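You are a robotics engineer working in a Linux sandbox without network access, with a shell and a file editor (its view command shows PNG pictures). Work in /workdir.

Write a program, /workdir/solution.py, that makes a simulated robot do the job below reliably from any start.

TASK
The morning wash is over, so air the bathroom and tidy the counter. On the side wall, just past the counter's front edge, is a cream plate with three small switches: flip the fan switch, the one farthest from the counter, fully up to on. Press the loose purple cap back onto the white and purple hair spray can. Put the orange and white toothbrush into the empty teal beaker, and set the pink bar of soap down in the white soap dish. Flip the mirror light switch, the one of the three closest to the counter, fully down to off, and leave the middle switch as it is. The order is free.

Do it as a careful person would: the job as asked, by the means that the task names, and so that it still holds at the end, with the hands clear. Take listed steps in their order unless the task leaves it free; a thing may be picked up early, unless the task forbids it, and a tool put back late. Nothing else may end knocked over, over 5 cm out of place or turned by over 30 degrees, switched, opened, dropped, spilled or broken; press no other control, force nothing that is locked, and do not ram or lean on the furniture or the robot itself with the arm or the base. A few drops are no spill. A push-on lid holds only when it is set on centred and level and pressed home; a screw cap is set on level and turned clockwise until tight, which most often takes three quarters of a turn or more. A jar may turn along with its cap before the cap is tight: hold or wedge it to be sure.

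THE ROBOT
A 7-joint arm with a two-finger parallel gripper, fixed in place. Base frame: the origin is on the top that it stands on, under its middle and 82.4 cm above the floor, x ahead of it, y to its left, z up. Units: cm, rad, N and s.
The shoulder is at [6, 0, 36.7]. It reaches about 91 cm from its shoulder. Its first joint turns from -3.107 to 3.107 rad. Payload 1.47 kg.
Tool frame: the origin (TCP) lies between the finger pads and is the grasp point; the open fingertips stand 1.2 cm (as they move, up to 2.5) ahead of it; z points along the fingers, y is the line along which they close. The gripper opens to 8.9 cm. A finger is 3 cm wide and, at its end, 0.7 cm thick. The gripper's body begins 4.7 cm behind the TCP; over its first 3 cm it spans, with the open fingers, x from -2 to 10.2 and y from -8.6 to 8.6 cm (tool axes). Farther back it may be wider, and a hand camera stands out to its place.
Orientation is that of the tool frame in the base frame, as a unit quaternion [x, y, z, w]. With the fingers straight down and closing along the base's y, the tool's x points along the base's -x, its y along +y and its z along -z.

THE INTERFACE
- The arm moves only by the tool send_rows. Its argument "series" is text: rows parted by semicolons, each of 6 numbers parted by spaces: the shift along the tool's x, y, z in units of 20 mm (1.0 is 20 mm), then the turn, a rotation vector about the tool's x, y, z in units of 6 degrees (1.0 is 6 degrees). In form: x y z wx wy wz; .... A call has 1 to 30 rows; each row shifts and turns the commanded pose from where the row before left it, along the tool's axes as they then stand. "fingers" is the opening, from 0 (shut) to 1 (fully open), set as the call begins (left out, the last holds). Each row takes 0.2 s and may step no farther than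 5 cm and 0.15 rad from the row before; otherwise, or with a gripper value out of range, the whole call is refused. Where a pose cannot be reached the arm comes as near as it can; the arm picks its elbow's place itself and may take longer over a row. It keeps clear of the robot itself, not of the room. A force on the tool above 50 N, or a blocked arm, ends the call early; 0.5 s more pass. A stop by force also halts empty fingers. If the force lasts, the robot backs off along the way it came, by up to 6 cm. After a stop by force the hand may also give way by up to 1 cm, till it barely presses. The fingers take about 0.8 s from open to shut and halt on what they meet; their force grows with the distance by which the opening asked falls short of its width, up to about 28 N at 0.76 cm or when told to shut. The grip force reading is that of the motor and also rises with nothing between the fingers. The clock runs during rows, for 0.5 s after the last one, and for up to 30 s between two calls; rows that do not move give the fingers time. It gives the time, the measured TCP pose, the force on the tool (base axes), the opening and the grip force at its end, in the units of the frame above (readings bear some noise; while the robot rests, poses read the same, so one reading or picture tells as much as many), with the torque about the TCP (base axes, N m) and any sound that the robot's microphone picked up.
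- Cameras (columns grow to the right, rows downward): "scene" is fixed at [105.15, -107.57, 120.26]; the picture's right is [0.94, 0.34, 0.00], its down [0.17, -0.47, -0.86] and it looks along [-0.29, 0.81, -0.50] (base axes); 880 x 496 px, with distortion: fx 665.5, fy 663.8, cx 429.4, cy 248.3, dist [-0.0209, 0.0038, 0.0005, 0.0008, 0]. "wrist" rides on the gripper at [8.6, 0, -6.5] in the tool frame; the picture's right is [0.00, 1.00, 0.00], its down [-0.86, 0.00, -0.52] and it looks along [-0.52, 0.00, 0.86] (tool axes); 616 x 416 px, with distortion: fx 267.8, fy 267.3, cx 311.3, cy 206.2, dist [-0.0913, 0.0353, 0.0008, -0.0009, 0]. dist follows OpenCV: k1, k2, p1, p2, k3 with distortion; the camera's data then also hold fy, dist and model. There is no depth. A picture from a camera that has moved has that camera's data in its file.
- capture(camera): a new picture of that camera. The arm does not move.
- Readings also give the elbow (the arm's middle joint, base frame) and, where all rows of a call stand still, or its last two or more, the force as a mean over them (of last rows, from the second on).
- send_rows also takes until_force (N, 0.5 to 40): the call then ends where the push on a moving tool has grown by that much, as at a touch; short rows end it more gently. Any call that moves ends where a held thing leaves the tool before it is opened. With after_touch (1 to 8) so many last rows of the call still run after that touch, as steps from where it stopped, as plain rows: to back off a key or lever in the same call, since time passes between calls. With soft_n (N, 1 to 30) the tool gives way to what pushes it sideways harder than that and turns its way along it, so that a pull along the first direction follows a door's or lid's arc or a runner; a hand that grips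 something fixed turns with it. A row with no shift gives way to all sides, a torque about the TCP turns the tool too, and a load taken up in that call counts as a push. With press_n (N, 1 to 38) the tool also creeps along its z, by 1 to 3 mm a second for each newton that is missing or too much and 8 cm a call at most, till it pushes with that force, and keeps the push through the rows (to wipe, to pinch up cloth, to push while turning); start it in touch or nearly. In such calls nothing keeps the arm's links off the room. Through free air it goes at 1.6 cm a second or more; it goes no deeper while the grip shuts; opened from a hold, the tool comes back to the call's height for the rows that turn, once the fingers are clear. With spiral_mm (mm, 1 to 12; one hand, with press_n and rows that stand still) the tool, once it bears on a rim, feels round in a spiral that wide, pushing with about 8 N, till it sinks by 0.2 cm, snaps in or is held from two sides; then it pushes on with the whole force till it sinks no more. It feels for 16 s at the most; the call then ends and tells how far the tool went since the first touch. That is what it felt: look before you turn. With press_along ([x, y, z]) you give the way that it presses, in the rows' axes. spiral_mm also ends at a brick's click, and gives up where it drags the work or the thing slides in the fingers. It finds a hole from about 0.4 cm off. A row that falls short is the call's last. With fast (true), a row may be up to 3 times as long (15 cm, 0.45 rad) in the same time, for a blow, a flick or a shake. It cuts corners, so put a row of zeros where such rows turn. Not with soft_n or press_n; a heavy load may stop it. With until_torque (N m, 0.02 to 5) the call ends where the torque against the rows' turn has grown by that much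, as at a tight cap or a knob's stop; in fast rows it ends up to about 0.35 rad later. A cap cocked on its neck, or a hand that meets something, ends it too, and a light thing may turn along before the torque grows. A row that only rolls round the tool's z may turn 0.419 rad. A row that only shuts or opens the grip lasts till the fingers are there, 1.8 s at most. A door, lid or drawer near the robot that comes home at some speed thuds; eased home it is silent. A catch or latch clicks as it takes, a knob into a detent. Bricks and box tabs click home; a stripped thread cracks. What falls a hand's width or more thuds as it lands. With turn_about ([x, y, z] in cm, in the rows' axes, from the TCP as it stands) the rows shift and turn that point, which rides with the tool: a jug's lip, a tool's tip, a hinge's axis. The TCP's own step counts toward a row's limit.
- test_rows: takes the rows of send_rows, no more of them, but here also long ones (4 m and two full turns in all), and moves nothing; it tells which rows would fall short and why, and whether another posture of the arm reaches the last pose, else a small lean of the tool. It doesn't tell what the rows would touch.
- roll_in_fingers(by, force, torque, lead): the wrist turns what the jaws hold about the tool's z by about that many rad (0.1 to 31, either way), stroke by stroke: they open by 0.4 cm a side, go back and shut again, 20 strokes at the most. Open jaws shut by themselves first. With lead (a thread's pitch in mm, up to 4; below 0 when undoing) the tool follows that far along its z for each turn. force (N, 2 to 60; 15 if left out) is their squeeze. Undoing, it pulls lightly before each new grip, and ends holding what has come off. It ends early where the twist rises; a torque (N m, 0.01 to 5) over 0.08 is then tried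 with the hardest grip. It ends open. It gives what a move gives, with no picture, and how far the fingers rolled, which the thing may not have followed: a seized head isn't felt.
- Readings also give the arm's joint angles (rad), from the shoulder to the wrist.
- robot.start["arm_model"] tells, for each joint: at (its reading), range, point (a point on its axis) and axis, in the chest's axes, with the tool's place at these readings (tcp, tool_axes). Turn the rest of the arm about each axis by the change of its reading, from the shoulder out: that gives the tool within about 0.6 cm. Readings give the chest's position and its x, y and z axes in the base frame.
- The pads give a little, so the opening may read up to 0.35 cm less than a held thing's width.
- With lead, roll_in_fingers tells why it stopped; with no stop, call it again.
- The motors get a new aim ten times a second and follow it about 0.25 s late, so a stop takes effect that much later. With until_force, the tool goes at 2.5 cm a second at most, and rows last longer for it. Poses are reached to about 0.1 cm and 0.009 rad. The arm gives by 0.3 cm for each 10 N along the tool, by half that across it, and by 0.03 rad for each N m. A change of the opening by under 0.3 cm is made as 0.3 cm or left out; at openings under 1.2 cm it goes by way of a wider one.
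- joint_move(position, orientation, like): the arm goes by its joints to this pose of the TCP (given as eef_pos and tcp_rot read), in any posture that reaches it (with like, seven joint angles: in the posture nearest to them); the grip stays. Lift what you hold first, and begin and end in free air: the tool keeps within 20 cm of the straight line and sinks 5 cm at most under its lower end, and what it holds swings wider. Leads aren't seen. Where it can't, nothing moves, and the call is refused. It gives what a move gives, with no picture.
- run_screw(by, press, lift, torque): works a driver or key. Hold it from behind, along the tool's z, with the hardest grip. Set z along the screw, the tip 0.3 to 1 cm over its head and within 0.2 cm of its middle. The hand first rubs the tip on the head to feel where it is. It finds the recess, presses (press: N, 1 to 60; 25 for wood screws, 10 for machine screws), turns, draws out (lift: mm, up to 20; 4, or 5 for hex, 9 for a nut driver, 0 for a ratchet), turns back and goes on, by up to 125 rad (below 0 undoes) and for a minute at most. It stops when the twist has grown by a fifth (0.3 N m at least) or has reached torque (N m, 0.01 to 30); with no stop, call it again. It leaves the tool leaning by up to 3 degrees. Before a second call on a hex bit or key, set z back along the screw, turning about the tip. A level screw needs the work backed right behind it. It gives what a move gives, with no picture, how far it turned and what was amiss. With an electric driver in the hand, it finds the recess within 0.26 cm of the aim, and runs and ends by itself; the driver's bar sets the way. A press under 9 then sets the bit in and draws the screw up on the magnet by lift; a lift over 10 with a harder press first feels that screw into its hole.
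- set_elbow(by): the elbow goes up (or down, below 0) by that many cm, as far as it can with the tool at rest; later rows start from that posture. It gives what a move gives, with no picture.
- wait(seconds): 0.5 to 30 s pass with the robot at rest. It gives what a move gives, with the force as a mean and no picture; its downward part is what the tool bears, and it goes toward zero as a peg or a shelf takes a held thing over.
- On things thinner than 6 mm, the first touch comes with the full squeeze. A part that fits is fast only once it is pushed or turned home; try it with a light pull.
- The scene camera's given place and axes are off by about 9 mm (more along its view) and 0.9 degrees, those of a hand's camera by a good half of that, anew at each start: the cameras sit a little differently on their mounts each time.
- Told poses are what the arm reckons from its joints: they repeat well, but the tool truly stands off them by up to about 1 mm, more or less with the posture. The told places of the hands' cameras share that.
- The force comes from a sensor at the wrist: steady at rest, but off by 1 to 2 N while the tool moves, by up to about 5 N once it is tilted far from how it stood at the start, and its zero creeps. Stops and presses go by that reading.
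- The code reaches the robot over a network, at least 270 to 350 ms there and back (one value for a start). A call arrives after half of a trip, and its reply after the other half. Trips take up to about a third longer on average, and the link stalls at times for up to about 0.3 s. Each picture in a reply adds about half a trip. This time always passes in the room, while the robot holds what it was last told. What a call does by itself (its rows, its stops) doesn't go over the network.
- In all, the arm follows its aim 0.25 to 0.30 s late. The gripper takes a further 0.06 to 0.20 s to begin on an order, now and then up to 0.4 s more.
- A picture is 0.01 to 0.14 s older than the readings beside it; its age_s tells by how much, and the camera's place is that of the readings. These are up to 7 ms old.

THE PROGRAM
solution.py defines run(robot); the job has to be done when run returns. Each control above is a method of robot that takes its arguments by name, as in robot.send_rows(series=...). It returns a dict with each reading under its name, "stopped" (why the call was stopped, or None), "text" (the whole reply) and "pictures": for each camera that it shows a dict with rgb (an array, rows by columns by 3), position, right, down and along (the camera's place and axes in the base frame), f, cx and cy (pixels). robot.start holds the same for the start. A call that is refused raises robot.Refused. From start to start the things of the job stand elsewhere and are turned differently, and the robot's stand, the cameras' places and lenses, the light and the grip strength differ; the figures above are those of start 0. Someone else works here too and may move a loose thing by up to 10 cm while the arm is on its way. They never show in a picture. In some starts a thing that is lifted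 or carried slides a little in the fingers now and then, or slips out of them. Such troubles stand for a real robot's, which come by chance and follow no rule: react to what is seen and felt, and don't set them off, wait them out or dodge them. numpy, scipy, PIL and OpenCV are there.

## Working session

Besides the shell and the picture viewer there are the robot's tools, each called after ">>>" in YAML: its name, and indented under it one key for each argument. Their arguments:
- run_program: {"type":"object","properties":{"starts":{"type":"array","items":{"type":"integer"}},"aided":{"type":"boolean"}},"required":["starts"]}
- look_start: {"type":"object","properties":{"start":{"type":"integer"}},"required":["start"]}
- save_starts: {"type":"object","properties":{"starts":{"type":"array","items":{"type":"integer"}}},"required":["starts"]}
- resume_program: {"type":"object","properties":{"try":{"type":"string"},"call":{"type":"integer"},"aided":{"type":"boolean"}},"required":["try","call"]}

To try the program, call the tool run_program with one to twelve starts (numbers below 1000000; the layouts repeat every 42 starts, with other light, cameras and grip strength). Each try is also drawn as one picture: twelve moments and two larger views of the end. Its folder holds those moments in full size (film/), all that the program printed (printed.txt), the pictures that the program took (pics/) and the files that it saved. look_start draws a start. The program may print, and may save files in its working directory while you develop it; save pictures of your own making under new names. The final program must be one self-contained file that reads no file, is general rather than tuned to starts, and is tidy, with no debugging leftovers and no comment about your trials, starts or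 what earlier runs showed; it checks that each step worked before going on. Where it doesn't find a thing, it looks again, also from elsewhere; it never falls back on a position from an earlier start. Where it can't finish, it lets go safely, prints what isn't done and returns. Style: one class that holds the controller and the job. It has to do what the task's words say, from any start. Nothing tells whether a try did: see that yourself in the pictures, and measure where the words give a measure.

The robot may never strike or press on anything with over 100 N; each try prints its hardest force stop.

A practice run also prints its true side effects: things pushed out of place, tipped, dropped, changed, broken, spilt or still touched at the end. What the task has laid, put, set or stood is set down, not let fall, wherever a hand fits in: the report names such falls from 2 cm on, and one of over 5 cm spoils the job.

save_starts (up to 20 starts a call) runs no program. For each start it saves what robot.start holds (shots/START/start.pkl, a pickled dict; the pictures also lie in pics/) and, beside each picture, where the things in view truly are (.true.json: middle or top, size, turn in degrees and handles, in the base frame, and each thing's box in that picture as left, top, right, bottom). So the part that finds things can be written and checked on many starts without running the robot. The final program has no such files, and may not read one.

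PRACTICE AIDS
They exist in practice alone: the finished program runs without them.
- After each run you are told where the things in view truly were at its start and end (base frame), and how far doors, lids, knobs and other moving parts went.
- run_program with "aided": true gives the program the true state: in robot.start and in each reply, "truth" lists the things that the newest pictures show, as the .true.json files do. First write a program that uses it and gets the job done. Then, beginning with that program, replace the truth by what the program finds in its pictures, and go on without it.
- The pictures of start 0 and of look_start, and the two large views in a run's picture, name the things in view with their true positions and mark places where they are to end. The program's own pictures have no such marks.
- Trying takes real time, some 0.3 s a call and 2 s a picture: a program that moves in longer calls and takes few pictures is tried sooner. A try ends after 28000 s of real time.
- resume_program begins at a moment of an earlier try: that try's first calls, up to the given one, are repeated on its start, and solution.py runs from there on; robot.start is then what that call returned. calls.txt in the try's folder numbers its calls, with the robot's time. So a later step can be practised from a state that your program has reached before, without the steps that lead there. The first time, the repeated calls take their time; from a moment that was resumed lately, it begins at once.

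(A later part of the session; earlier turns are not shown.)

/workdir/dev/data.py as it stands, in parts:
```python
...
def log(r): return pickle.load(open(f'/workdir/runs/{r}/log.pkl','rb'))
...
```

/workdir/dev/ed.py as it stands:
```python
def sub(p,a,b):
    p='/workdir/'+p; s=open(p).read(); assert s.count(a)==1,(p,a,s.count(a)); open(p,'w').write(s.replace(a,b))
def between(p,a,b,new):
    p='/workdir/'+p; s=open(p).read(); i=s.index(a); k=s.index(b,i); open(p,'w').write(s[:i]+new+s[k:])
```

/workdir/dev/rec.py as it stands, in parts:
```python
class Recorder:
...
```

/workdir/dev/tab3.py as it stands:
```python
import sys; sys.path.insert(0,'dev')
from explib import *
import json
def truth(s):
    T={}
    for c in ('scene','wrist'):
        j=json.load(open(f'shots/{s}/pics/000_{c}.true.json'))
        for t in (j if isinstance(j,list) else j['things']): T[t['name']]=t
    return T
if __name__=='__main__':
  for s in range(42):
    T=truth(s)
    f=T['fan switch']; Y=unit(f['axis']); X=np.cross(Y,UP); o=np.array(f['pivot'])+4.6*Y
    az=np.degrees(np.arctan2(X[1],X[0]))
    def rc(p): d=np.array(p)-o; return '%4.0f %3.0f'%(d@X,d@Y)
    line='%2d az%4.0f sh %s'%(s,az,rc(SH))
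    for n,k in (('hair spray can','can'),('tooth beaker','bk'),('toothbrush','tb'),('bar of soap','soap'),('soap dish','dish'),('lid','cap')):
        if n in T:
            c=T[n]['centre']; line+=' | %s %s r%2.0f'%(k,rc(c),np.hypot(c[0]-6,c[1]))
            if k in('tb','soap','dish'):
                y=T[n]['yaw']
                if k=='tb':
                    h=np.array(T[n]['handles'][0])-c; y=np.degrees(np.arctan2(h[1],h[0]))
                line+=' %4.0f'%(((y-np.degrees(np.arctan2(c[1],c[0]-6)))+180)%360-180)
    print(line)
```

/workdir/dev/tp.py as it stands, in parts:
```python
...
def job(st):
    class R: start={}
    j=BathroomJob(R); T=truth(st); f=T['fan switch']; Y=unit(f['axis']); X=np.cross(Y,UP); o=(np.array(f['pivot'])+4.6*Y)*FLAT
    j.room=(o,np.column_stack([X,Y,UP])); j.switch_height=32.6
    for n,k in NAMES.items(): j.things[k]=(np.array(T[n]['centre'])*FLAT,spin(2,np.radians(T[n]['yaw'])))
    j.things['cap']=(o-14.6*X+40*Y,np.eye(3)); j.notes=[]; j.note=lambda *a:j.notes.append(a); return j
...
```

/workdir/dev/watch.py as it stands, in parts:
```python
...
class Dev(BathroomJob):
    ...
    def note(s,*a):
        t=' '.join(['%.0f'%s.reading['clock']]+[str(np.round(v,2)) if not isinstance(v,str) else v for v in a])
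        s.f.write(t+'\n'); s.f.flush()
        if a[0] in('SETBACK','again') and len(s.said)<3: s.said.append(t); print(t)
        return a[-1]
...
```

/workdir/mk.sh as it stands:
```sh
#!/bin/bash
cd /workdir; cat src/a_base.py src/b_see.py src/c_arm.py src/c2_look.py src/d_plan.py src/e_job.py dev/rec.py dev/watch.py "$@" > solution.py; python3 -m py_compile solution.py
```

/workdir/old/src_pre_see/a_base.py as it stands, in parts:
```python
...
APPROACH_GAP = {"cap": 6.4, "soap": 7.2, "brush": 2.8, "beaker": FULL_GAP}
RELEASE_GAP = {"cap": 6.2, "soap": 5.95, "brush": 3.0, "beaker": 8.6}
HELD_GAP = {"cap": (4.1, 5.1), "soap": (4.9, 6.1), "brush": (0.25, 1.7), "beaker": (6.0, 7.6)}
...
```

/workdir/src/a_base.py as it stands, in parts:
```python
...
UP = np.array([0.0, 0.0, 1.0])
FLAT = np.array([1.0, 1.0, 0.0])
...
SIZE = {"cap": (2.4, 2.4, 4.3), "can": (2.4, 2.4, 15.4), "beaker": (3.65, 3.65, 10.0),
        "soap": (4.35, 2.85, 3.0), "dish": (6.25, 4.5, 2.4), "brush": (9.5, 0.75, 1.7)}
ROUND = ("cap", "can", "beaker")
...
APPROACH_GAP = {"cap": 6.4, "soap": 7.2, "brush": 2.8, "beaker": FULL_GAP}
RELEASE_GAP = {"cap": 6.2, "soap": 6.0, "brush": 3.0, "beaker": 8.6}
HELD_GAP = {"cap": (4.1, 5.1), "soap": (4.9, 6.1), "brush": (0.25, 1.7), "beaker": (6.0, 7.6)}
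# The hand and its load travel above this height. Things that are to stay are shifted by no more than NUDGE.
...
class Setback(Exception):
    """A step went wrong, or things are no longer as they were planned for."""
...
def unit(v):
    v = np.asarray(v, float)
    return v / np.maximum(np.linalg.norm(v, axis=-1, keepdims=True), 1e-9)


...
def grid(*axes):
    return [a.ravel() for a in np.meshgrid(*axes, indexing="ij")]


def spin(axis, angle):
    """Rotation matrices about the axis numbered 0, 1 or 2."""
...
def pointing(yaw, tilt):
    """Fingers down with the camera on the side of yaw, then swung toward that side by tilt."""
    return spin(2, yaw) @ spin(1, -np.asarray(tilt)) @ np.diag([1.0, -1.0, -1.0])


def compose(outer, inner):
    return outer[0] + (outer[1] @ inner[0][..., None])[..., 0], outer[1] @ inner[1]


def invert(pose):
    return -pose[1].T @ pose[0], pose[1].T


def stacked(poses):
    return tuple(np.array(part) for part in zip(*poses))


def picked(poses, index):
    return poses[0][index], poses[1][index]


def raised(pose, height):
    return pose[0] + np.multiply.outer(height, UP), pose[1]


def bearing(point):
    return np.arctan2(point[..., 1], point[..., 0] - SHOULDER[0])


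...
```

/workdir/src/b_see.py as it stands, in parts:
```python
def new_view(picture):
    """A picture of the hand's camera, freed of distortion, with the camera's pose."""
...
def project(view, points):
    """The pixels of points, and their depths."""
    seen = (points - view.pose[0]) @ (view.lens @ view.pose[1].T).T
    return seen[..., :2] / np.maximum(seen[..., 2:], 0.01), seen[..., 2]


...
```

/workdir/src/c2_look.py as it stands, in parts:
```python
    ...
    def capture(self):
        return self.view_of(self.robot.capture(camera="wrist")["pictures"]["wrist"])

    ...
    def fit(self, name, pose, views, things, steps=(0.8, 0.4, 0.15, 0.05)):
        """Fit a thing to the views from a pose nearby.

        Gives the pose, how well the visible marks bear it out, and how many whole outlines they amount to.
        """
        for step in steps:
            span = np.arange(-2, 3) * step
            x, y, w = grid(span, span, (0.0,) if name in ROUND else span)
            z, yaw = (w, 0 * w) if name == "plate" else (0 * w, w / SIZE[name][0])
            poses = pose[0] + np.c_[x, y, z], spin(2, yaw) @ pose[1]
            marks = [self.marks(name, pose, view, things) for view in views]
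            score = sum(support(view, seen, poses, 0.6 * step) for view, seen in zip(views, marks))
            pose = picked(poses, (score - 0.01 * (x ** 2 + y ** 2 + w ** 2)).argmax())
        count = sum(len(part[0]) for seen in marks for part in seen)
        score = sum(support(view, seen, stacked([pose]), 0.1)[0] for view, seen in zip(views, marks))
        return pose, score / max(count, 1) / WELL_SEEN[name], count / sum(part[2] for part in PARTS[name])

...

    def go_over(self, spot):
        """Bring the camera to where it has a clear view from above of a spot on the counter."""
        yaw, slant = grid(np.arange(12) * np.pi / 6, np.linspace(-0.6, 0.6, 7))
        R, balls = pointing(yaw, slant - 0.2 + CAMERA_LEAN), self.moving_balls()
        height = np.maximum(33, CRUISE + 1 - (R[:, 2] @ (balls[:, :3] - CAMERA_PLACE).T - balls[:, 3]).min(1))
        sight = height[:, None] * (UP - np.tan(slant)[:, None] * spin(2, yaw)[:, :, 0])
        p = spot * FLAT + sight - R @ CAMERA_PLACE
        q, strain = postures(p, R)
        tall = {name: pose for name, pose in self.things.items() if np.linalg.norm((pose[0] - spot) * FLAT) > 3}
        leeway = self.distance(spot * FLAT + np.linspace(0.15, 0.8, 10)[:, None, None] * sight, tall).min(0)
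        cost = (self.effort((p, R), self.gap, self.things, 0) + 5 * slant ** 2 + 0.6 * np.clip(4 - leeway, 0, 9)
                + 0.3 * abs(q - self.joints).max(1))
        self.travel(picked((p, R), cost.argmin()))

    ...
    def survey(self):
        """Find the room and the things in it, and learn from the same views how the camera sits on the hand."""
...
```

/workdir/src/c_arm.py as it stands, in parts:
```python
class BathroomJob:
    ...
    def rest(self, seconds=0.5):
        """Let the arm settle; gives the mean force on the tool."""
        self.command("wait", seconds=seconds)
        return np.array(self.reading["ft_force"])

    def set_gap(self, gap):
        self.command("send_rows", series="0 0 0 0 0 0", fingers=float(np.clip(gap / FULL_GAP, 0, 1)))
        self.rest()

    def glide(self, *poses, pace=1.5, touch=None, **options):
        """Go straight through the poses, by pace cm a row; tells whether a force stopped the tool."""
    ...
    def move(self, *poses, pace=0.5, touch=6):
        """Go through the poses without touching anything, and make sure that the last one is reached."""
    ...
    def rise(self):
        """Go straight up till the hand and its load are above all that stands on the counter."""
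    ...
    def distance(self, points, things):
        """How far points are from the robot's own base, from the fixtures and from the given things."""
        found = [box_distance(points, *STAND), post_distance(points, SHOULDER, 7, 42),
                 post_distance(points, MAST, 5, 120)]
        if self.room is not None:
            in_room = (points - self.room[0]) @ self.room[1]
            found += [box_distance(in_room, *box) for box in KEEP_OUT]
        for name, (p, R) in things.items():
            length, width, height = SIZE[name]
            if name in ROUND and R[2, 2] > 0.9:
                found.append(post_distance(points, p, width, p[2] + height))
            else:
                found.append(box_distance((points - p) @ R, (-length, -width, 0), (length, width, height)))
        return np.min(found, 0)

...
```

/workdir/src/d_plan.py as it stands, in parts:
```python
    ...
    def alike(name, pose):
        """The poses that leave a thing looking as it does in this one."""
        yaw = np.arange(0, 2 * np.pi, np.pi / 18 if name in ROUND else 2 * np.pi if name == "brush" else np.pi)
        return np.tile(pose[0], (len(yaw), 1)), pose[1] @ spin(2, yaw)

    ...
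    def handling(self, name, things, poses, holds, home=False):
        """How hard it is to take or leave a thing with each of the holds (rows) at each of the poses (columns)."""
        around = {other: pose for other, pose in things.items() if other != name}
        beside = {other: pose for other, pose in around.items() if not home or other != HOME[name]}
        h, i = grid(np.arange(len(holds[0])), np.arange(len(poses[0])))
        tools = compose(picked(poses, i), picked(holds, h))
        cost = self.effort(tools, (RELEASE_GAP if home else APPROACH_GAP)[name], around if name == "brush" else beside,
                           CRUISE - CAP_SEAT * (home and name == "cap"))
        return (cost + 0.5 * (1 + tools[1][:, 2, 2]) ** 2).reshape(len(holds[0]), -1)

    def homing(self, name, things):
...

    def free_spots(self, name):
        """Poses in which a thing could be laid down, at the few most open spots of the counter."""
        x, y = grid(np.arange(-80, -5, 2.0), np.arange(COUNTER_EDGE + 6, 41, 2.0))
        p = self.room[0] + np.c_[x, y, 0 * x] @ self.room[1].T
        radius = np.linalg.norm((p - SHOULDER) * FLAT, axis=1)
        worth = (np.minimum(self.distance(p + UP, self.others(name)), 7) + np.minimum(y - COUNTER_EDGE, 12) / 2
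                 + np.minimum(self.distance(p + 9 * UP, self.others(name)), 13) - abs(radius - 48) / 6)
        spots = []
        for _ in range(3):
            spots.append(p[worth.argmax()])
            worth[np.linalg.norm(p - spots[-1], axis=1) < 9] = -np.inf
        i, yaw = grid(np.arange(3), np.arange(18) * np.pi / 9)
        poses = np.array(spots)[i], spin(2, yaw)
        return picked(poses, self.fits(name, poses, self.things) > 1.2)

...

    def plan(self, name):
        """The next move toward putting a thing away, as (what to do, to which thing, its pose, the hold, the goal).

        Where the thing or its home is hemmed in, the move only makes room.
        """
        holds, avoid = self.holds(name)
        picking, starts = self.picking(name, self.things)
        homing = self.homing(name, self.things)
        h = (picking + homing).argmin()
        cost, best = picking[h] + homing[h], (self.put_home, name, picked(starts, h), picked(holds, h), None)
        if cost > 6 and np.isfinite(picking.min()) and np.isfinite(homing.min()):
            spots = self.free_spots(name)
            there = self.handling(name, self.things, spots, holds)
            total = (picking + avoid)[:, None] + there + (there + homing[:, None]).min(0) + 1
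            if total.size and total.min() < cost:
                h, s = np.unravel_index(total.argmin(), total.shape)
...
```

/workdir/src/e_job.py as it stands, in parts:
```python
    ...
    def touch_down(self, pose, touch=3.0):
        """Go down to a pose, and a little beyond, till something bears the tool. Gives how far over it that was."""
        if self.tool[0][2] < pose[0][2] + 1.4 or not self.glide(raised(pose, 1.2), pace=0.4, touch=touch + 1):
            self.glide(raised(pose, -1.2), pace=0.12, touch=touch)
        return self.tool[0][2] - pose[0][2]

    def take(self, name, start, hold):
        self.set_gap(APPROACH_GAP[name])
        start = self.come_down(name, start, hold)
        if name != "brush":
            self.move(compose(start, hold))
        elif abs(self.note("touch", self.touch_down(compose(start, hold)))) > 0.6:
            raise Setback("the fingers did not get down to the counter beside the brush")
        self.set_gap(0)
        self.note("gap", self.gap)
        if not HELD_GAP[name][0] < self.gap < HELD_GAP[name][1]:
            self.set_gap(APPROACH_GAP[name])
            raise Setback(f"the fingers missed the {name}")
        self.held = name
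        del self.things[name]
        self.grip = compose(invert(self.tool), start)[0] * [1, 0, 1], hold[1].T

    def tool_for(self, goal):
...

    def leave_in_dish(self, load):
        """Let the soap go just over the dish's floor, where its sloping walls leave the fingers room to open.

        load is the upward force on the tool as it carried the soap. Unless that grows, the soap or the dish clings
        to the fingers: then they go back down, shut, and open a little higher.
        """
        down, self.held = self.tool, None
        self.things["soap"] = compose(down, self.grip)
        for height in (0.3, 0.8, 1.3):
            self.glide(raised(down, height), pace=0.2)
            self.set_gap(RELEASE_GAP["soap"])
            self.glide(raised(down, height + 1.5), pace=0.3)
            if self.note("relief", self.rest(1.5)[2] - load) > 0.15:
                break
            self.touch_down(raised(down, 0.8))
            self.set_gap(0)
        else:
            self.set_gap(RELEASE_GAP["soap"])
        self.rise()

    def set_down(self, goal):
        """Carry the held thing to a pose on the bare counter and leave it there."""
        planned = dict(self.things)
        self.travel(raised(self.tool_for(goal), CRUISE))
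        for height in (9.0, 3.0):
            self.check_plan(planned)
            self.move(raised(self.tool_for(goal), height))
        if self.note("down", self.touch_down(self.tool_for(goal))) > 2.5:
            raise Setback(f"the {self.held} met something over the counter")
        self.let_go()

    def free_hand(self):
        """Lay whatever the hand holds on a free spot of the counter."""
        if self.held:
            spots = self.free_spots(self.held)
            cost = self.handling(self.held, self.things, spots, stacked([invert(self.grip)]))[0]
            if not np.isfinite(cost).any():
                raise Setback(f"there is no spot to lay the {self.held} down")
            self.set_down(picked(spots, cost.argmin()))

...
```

```bash
cd /workdir; for r in 023_start11 024_start10 029_start14 033_start7 034_start23 034_start31 040_start36 040_start41; do echo $r $(grep -A6 "SETBACK.*slipped" runs/$r/notes.txt | grep MOVED | cut -c1-70); done; cat dev/tp.py dev/data.py dev/sheet.py; python3 - <<'E'
import sys; sys.path.insert(0,'dev')
from lib import *
L=log('040_start41'); ims=[]
for i,e in enumerate(L):
    if e['t']>335 and len(ims)<12 and 'lid' in [t['name'] for t in e['truth']]:
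        for t in e['truth']:
            if t['name']=='lid' and abs(t['size'][0]-4.8)<.6:
                v=new_view(e['pic']); uv,d=project(v,np.array(t['centre'])); z=300/(9*268/d)
                ims.append(cv2.warpAffine(v.rgb[...,::-1].copy(),np.array([[z,0,150-z*uv[0]],[0,z,150-z*uv[1]]]),(300,300),flags=cv2.INTER_CUBIC)); tt=t
print(tt)
while len(ims)%6: ims.append(0*ims[0])
cv2.imwrite('view/a.png',cv2.vconcat([cv2.hconcat(ims[i:i+6]) for i in range(0,len(ims),6)]))
E
```

```text
023_start11
024_start10
029_start14
033_start7 489 T MOVED brush [4.7 4.5 0. ] tilt 0 tcp [-1.22 0.15 23.18]
034_start23 444 T MOVED brush [-0.7 -1.4 0. ] tilt 0 tcp [-7.28 -4.99 23.19]
034_start31 437 T MOVED brush [-1.3 0. 0. ] tilt 11 tcp [-9.56 -4.62 23.19]
040_start36 523 T MOVED brush [1.2 0.5 0. ] tilt 0 tcp [-1.05 1.66 23.13]
040_start41 342 T MOVED cap [-2.8 -8.9 0.3] tilt 90 tcp [-0.2 -6.05 21.93] 581 T MOVED brush [ 3.9 16.3 0. ] tilt 11 tcp [-3.41 6.51 23.22]
import sys,time; sys.path.insert(0,'dev')
exec(''.join(open(f'/workdir/src/{f}.py').read() for f in ('a_base','c_arm','d_plan','e_job')))
from tab3 import truth
np.set_printoptions(precision=2,suppress=True,linewidth=170)
NAMES={'hair spray can':'can','tooth beaker':'beaker','toothbrush':'brush','bar of soap':'soap','soap dish':'dish'}
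def job(st):
    class R: start={}
    j=BathroomJob(R); T=truth(st); f=T['fan switch']; Y=unit(f['axis']); X=np.cross(Y,UP); o=(np.array(f['pivot'])+4.6*Y)*FLAT
    j.room=(o,np.column_stack([X,Y,UP])); j.switch_height=32.6
    for n,k in NAMES.items(): j.things[k]=(np.array(T[n]['centre'])*FLAT,spin(2,np.radians(T[n]['yaw'])))
    j.things['cap']=(o-14.6*X+40*Y,np.eye(3)); j.notes=[]; j.note=lambda *a:j.notes.append(a); return j
def sim(j):
    line=''
    for n in ('soap','cap','brush'):
        line+=' | '+n; t=time.time()
        for _ in range(4):
            try: do,m,s,h,g=j.plan(n)
            except Setback: line+=' NONE'; break
            line+=' %s%.1f'%('' if g is None else do.__name__+':'+m+':',j.notes[-1][-1])
            if g is None:
                j.things[n]=picked(j.homes(n,j.things),0); break
            if do.__name__=='push': line+=str(np.round((g[0]-s[0])@j.room[1][:,:2]))
            j.things[m]=g
            if m!=n: j.nudged.add(m)
        if time.time()-t>4: line+=' (%.0fs)'%(time.time()-t)
    return line
if __name__=='__main__':
  for st in map(int,sys.argv[1:]) if sys.argv[1:] else range(42): print('%2d'%st+sim(job(st)),flush=True)
import sys; sys.path.insert(0,'dev')
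import pickle,glob,numpy as np,cv2
from sheet import sheet
NAMES={'hair spray can':'can','tooth beaker':'beaker','toothbrush':'brush','bar of soap':'soap','soap dish':'dish','lid':'cap'}
def log(r): return pickle.load(open(f'/workdir/runs/{r}/log.pkl','rb'))
def tru(e,key='truth'): return {NAMES[t['name']]:t for t in (e[key] if key=='truth' else e[key].values()) if t['name'] in NAMES and not (t['name']=='lid' and abs(t['size'][0]-4.8)>.11)}
def proj(p,P):
    K=np.array([[p['f'],0,p['cx']],[0,p['fy'],p['cy']],[0,0,1]]); Q=(np.reshape(P,(-1,3))-p['position'])@np.column_stack([p['right'],p['down'],p['along']])
    return cv2.projectPoints(Q,np.zeros(3),np.zeros(3),K,np.array(p['dist'],float))[0][:,0]
def crop(p,c,r,size=150):
    uv=proj(p,c)[0]; k=r*268/np.linalg.norm(p['position']-c)
    M=np.array([[2*k/size,0,uv[0]-k],[0,2*k/size,uv[1]-k]]); return cv2.warpAffine(p['rgb'][...,::-1],M,(size,size),flags=cv2.INTER_CUBIC|cv2.WARP_INVERSE_MAP)
import sys, cv2, numpy as np
def sheet(paths, cols, out, scale=1.0, labels=None):
    ims=[]
    for i,p in enumerate(paths):
        im=cv2.imread(p) if isinstance(p,str) else p.copy()
        im=cv2.resize(im,None,fx=scale,fy=scale,interpolation=cv2.INTER_AREA if scale<1 else cv2.INTER_CUBIC)
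        if labels is not None: cv2.putText(im,str(labels[i]),(4,18),0,0.6,(0,255,255),2)
        ims.append(im)
    h=max(i.shape[0] for i in ims); w=max(i.shape[1] for i in ims)
    rows=(len(ims)+cols-1)//cols
    S=np.zeros((rows*h,cols*w,3),np.uint8)
    for i,im in enumerate(ims):
        S[i//cols*h:i//cols*h+im.shape[0], i%cols*w:i%cols*w+im.shape[1]]=im
    cv2.imwrite(out,S)
if __name__=='__main__':
    cam=sys.argv[1]; ss=list(map(int,sys.argv[3:]))
    sheet([f'shots/{s}/pics/000_{cam}.png' for s in ss],3,sys.argv[2],0.72 if cam=='scene' else 0.9,ss)
{'name': 'lid', 'centre': [44.6, 49.8, 2.4], 'size': [4.8, 4.8, 4.3], 'yaw': -110.0, 'tilt': 90, 'foot_top_z': [-1.0, 5.8]}
```

View /workdir/view/a.png

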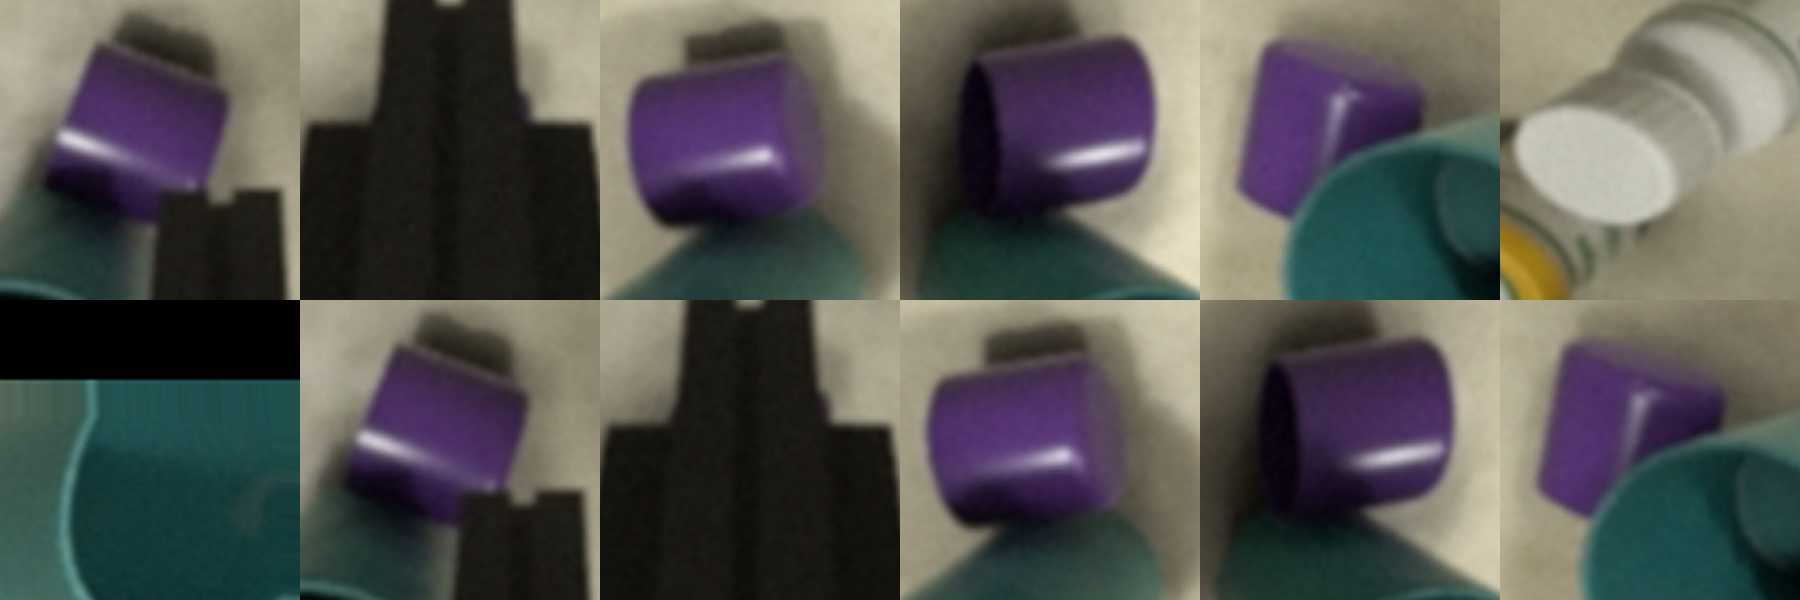

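```bash
cd /workdir; cp -r src old/src_040
cat > /tmp/e.py <<'E'
import sys; sys.path.insert(0,'dev')
from ed import *
sub('src/a_base.py','"soap": 6.0','"soap": 5.95')
sub('src/a_base.py','HELD_GAP = {"cap": (4.1, 5.1)','HELD_GAP = {"cap": (3.7, 5.1)')
sub('src/a_base.py','''def bearing(point):''','''def resting(name, spot, yaw, tip=0.0):
    """The pose of a thing that rests on a spot, turned by yaw and tipped over by a number of quarter turns."""
    _, width, height = SIZE[name]
    R = spin(2, yaw) @ spin(1, np.multiply(tip, np.pi / 2))
    return raised((spot - R[..., 2] * height / 2, R), np.where(np.mod(tip, 2), width, height / 2))


def is_upright(pose):
    return pose[1][2, 2] > 0.9


def bearing(point):''')
between('src/e_job.py','    def leave_in_dish','    def set_down','''    def leave_in_dish(self, load):
        """Let the soap go in the dish, whose sloping walls leave the fingers little room to open.

        load is the upward force on the tool as it carried the soap. Unless that grows, the soap or the dish clings
        to the fingers: then they go back down, shut, and open a little higher.
        """
        down, self.held = self.tool, None
        self.things["soap"] = compose(down, self.grip)
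        self.set_gap(RELEASE_GAP["soap"])
        for height in (0.7, 1.2):
            self.glide(raised(self.tool, 1.6), pace=0.3)
            if self.note("relief", self.rest(1.5)[2] - load) > 0.15:
                break
            self.touch_down(down)
            self.set_gap(0)
            self.glide(raised(down, height), pace=0.2)
            self.set_gap(RELEASE_GAP["soap"] + 0.15)
        self.rise()

''')
sub('src/e_job.py','''        self.grip = compose(invert(self.tool), start)[0] * [1, 0, 1], hold[1].T
''','''        self.grip = np.where([1, 0, 1], compose(invert(self.tool), start)[0], invert(hold)[0]), hold[1].T
''')
sub('src/e_job.py','''            spots = self.free_spots(self.held)
            cost = self.handling(self.held, self.things, spots, stacked([invert(self.grip)]))[0]
''','''            spots = self.free_spots(self.held, any_way_up=self.held == "cap")
            cost = self.handling(self.held, self.things, spots, stacked([invert(self.grip)]))[0]
            cost -= 30 * spots[1][:, 2, 2]
''')
sub('src/d_plan.py','''        return (cost + 0.5 * (1 + tools[1][:, 2, 2]) ** 2).reshape(len(holds[0]), -1)
''','''        cost[abs(tools[1][:, 2, 1]) > 0.05] = np.inf
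        return (cost + 0.5 * (1 + tools[1][:, 2, 2]) ** 2).reshape(len(holds[0]), -1)
''')
sub('src/d_plan.py','''    def free_spots(self, name):''','''    def free_spots(self, name, any_way_up=False):''')
sub('src/d_plan.py','''        i, yaw = grid(np.arange(3), np.arange(18) * np.pi / 9)
        poses = np.array(spots)[i], spin(2, yaw)
''','''        i, yaw, tip = grid(np.arange(3), np.arange(18) * np.pi / 9, np.arange(4 if any_way_up else 1))
        poses = resting(name, np.array(spots)[i], yaw, tip)
''')
sub('src/d_plan.py','''    def plan(self, name):''','''    def righting(self, wanted=1):
        """The move that leaves a fallen cap as nearly upright as one grip can, at an open spot of the counter."""
        tilt = np.radians(np.arange(-180, 180, 10))
        R = np.vstack([pointing(0 * tilt, tilt), pointing(0, -np.pi / 2) @ spin(2, [np.pi / 2, -np.pi / 2])])
        holds = np.outer(SIZE["cap"][2] / 2 - 0.9 * R[:, 2, 2], UP) - R[:, :, 2], R
        starts, spots = self.alike("cap", self.things["cap"]), self.free_spots("cap", any_way_up=True)
        picking = self.handling("cap", self.things, starts, holds)
        total = picking.min(1)[:, None] + self.handling("cap", self.things, spots, holds) + 30 * abs(spots[1][:, 2, 2] - wanted)
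        if not np.isfinite(total).any():
            raise Setback("the hand has no room to set the fallen cap upright")
        h, s = np.unravel_index(total.argmin(), total.shape)
        self.note("plan", "cap", "right", "%d:%d" % (h, round(spots[1][s, 2, 2])), total.min())
        return self.lay_down, "cap", picked(starts, picking[h].argmin()), picked(holds, h), picked(spots, s)

    def plan(self, name):''')
sub('src/d_plan.py','''        holds, avoid = self.holds(name)
        picking, starts = self.picking(name, self.things)
''','''        if name == "cap" and not is_upright(self.things[name]):
            return self.righting()
        holds, avoid = self.holds(name)
        picking, starts = self.picking(name, self.things)
''')
sub('src/c_arm.py','if name in ROUND and R[2, 2] > 0.9:','if name in ROUND and is_upright((p, R)):')
sub('src/c2_look.py','''(0.0,) if name in ROUND else span)''','''(0.0,) if name in ROUND and abs(pose[1][2, 2]) > 0.9 else span)''')
sub('src/c2_look.py','''    def go_over(self, spot):
        """Bring the camera to where it has a clear view from above of a spot on the counter."""
''','''    def go_over(self, spot, side=UP):
        """Bring the camera to where it has a clear view of a spot on the counter, as nearly from this side as it can."""
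''')
sub('src/c2_look.py','''+ 5 * slant ** 2 + 0.6''','''- 10 * unit(sight) @ side + 0.6''')
E
python3 /tmp/e.py; cat > /tmp/x.py <<'E'

def run(robot):
    j=Dev(Recorder(robot))
    try:
        j.survey()
        j.false_alarms=dict.fromkeys(SIZE,9)
        j.check_plan=lambda planned:j.look()
        look=j.look
        def blind():
            keep=j.things.get('cap'); v=look()
            if keep is not None and not is_upright(keep): j.things['cap']=keep
            return v
        j.look=blind
        for wanted in (0,-1,0,1):
            move,name,*how=j.righting(wanted); move(name,*how)
            p,R=j.things['cap']; c=p+R[:,2]*2.15
            sides=[UP,R[:,2],-R[:,2]] if abs(R[2,2])<.5 else [UP,unit([1,1,1]),unit([-1,0,1])]
            for s in sides: j.go_over(c,s); j.capture(); j.log[-1]['name']='cap%d'%round(R[2,2])
            t=j.T['lid']; d=np.array(t['centre'])-c; print(wanted,round(R[2,2]),d,t['tilt'])
            j.things['cap']=p+d*FLAT,R
    finally: pickle.dump(j.log,open('log.pkl','wb'))
E
./mk.sh /tmp/x.py; python3 - <<'E'
import sys; sys.path.insert(0,'dev')
from tp import *
for st in (0,2,4,6):
    j=job(st)
    for w in (0,-1,0,1):
        t=time.time(); m=j.righting(w); j.things['cap']=m[4]; tool=compose(m[2],m[3]),compose(m[4],m[3])
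        print(st,w,j.notes[-1],[(np.round(x[0]),round(np.degrees(np.arccos(-x[1][2,2])))) for x in tool],round(time.time()-t,1))
E
```

```text
0 0 ('plan', 'cap', 'right', '24:0', np.float64(0.48093902173454844)) [(array([51., 61.,  3.]), 60), (array([43., 47.,  3.]), 30)] 1.5
0 -1 ('plan', 'cap', 'right', '6:-1', np.float64(1.2001044135304815)) [(array([43., 45.,  3.]), 30), (array([47., 55.,  3.]), 60)] 1.4
0 0 ('plan', 'cap', 'right', '6:0', np.float64(0.4726508491312091)) [(array([47., 55.,  3.]), 60), (array([43., 47.,  3.]), 30)] 1.6
0 1 ('plan', 'cap', 'right', '24:1', np.float64(1.2001044135304826)) [(array([43., 45.,  3.]), 30), (array([47., 55.,  3.]), 60)] 1.5
2 0 ('plan', 'cap', 'right', '24:0', np.float64(0.16776729559825757)) [(array([79.,  8.,  3.]), 60), (array([58.,  4.,  3.]), 30)] 1.7
2 -1 ('plan', 'cap', 'right', '32:-1', np.float64(2.207904795685071)) [(array([55.,  4.,  3.]), 50), (array([57.,  4.,  4.]), 40)] 1.6
2 0 ('plan', 'cap', 'right', '33:0', np.float64(0.6919736811651601)) [(array([57.,  4.,  4.]), 30), (array([70.,  4.,  3.]), 60)] 1.8
2 1 ('plan', 'cap', 'right', '24:1', np.float64(1.4294403379611536)) [(array([71.,  1.,  3.]), 30), (array([70.,  3.,  3.]), 60)] 1.8
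4 0 ('plan', 'cap', 'right', '24:0', np.float64(0.1510205186611055)) [(array([74.,  8.,  3.]), 60), (array([55.,  2.,  3.]), 30)] 1.6
4 -1 ('plan', 'cap', 'right', '32:-1', np.float64(1.4823725290883996)) [(array([52.,  2.,  3.]), 50), (array([54.,  2.,  4.]), 40)] 1.6
4 0 ('plan', 'cap', 'right', '33:0', np.float64(0.5170398842643877)) [(array([54.,  2.,  4.]), 30), (array([66.,  7.,  3.]), 60)] 1.6
4 1 ('plan', 'cap', 'right', '27:0', np.float64(30.019965704752323)) [(array([68.,  8.,  3.]), 0), (array([68.,  8.,  3.]), 0)] 1.5
6 0 ('plan', 'cap', 'right', '15:0', np.float64(1.284174179887368)) [(array([41., 51.,  4.]), 30), (array([49., 47.,  3.]), 60)] 1.5
6 -1 ('plan', 'cap', 'right', '36:0', np.float64(30.112790207514855)) [(array([48., 48.,  3.]), 10), (array([38., 49.,  3.]), 0)] 1.5
6 0 ('plan', 'cap', 'right', '36:0', np.float64(0.1117779778006421)) [(array([38., 49.,  3.]), 0), (array([38., 49.,  3.]), 0)] 1.5
6 1 ('plan', 'cap', 'right', '24:1', np.float64(3.6248699511925713)) [(array([39., 50.,  3.]), 30), (array([48., 47.,  3.]), 60)] 1.7
```

```bash
cd /workdir; cat > /tmp/e.py <<'E'
import sys; sys.path.insert(0,'dev')
from ed import *
between('src/d_plan.py','    def righting','    def plan(','''    def righting(self, wanted=1):
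        """The first of the moves that set a fallen cap upright. Each takes it across or end to end, turns it by a
        quarter at the most, and lays it on an open spot of the counter."""
        tilt = np.radians(np.arange(-180, 180, 10))
        R = np.vstack([pointing(0 * tilt, tilt), pointing(0, -np.pi / 2) @ spin(2, [np.pi / 2, -np.pi / 2])])
        holds = np.outer(SIZE["cap"][2] / 2 - 0.9 * R[:, 2, 2], UP) - R[:, :, 2], R
        starts, spots = self.alike("cap", self.things["cap"]), self.free_spots("cap", any_way_up=True)
        picking, there = (self.handling("cap", self.things, poses, holds) for poses in (starts, spots))
        to_go = np.where(abs(spots[1][:, 2, 2] - wanted) < 0.1, 0, np.inf)
        for _ in range(2):
            to_go = np.minimum(to_go, 4 + (there + (there + to_go).min(1, initial=np.inf)[:, None]).min(0))
        total = picking.min(1)[:, None] + there + to_go
        if not np.isfinite(total).any():
            raise Setback("the hand has no room to set the fallen cap upright")
        h, s = np.unravel_index(total.argmin(), total.shape)
        self.note("plan", "cap", "right", "%d:%d" % (h, round(spots[1][s, 2, 2])), total.min())
        return self.lay_down, "cap", picked(starts, picking[h].argmin()), picked(holds, h), picked(spots, s)

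''')
E
python3 /tmp/e.py; python3 - <<'E'
import sys; sys.path.insert(0,'dev')
from tp import *
for st in (0,2,4,6,9,41):
    j=job(st); o=[]
    for w in (0,-1,0,1):
      for _ in range(3):
        try: m=j.righting(w)
        except Setback: o.append('NONE'); break
        j.things['cap']=m[4]; o.append('%s(%.1f)'%j.notes[-1][3:])
        if round(m[4][1][2,2])==w: break
      o.append('|')
    print(st,*o)
E
```

```text
0 24:0(0.5) | 6:-1(1.2) | 6:0(0.5) | 24:1(1.2) |
2 24:0(0.2) | 32:-1(2.2) | 33:0(0.7) | 24:1(1.4) |
4 24:0(0.2) | 32:-1(1.5) | 33:0(0.5) | 27:0(4.4) 24:1(0.3) |
6 15:0(1.3) | 8:0(5.4) 6:-1(0.9) | 6:0(0.9) | 14:1(5.5) |
9 15:0(0.7) | 11:0(4.8) 6:-1(0.5) | 6:0(0.5) | 24:1(1.1) |
41 24:0(1.1) | 25:0(7.0) 32:-1(2.0) | 33:0(1.8) | 9:0(10.7) 14:1(2.0) |
```

```bash
cd /workdir; python3 - <<'E'
s=open('/tmp/x.py').read()
s=s.replace('''        for wanted in (0,-1,0,1):
            move,name,*how=j.righting(wanted); move(name,*how)
''','''        todo=[0,-1,0,1]
        for _ in range(7):
            if not todo: break
            wanted=todo[0]
            move,name,*how=j.righting(wanted); move(name,*how)
            if round(j.things['cap'][1][2,2])==wanted: todo.pop(0)
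''')
open('/tmp/x.py','w').write(s)
E
./mk.sh /tmp/x.py
```

```text
(no output)
```

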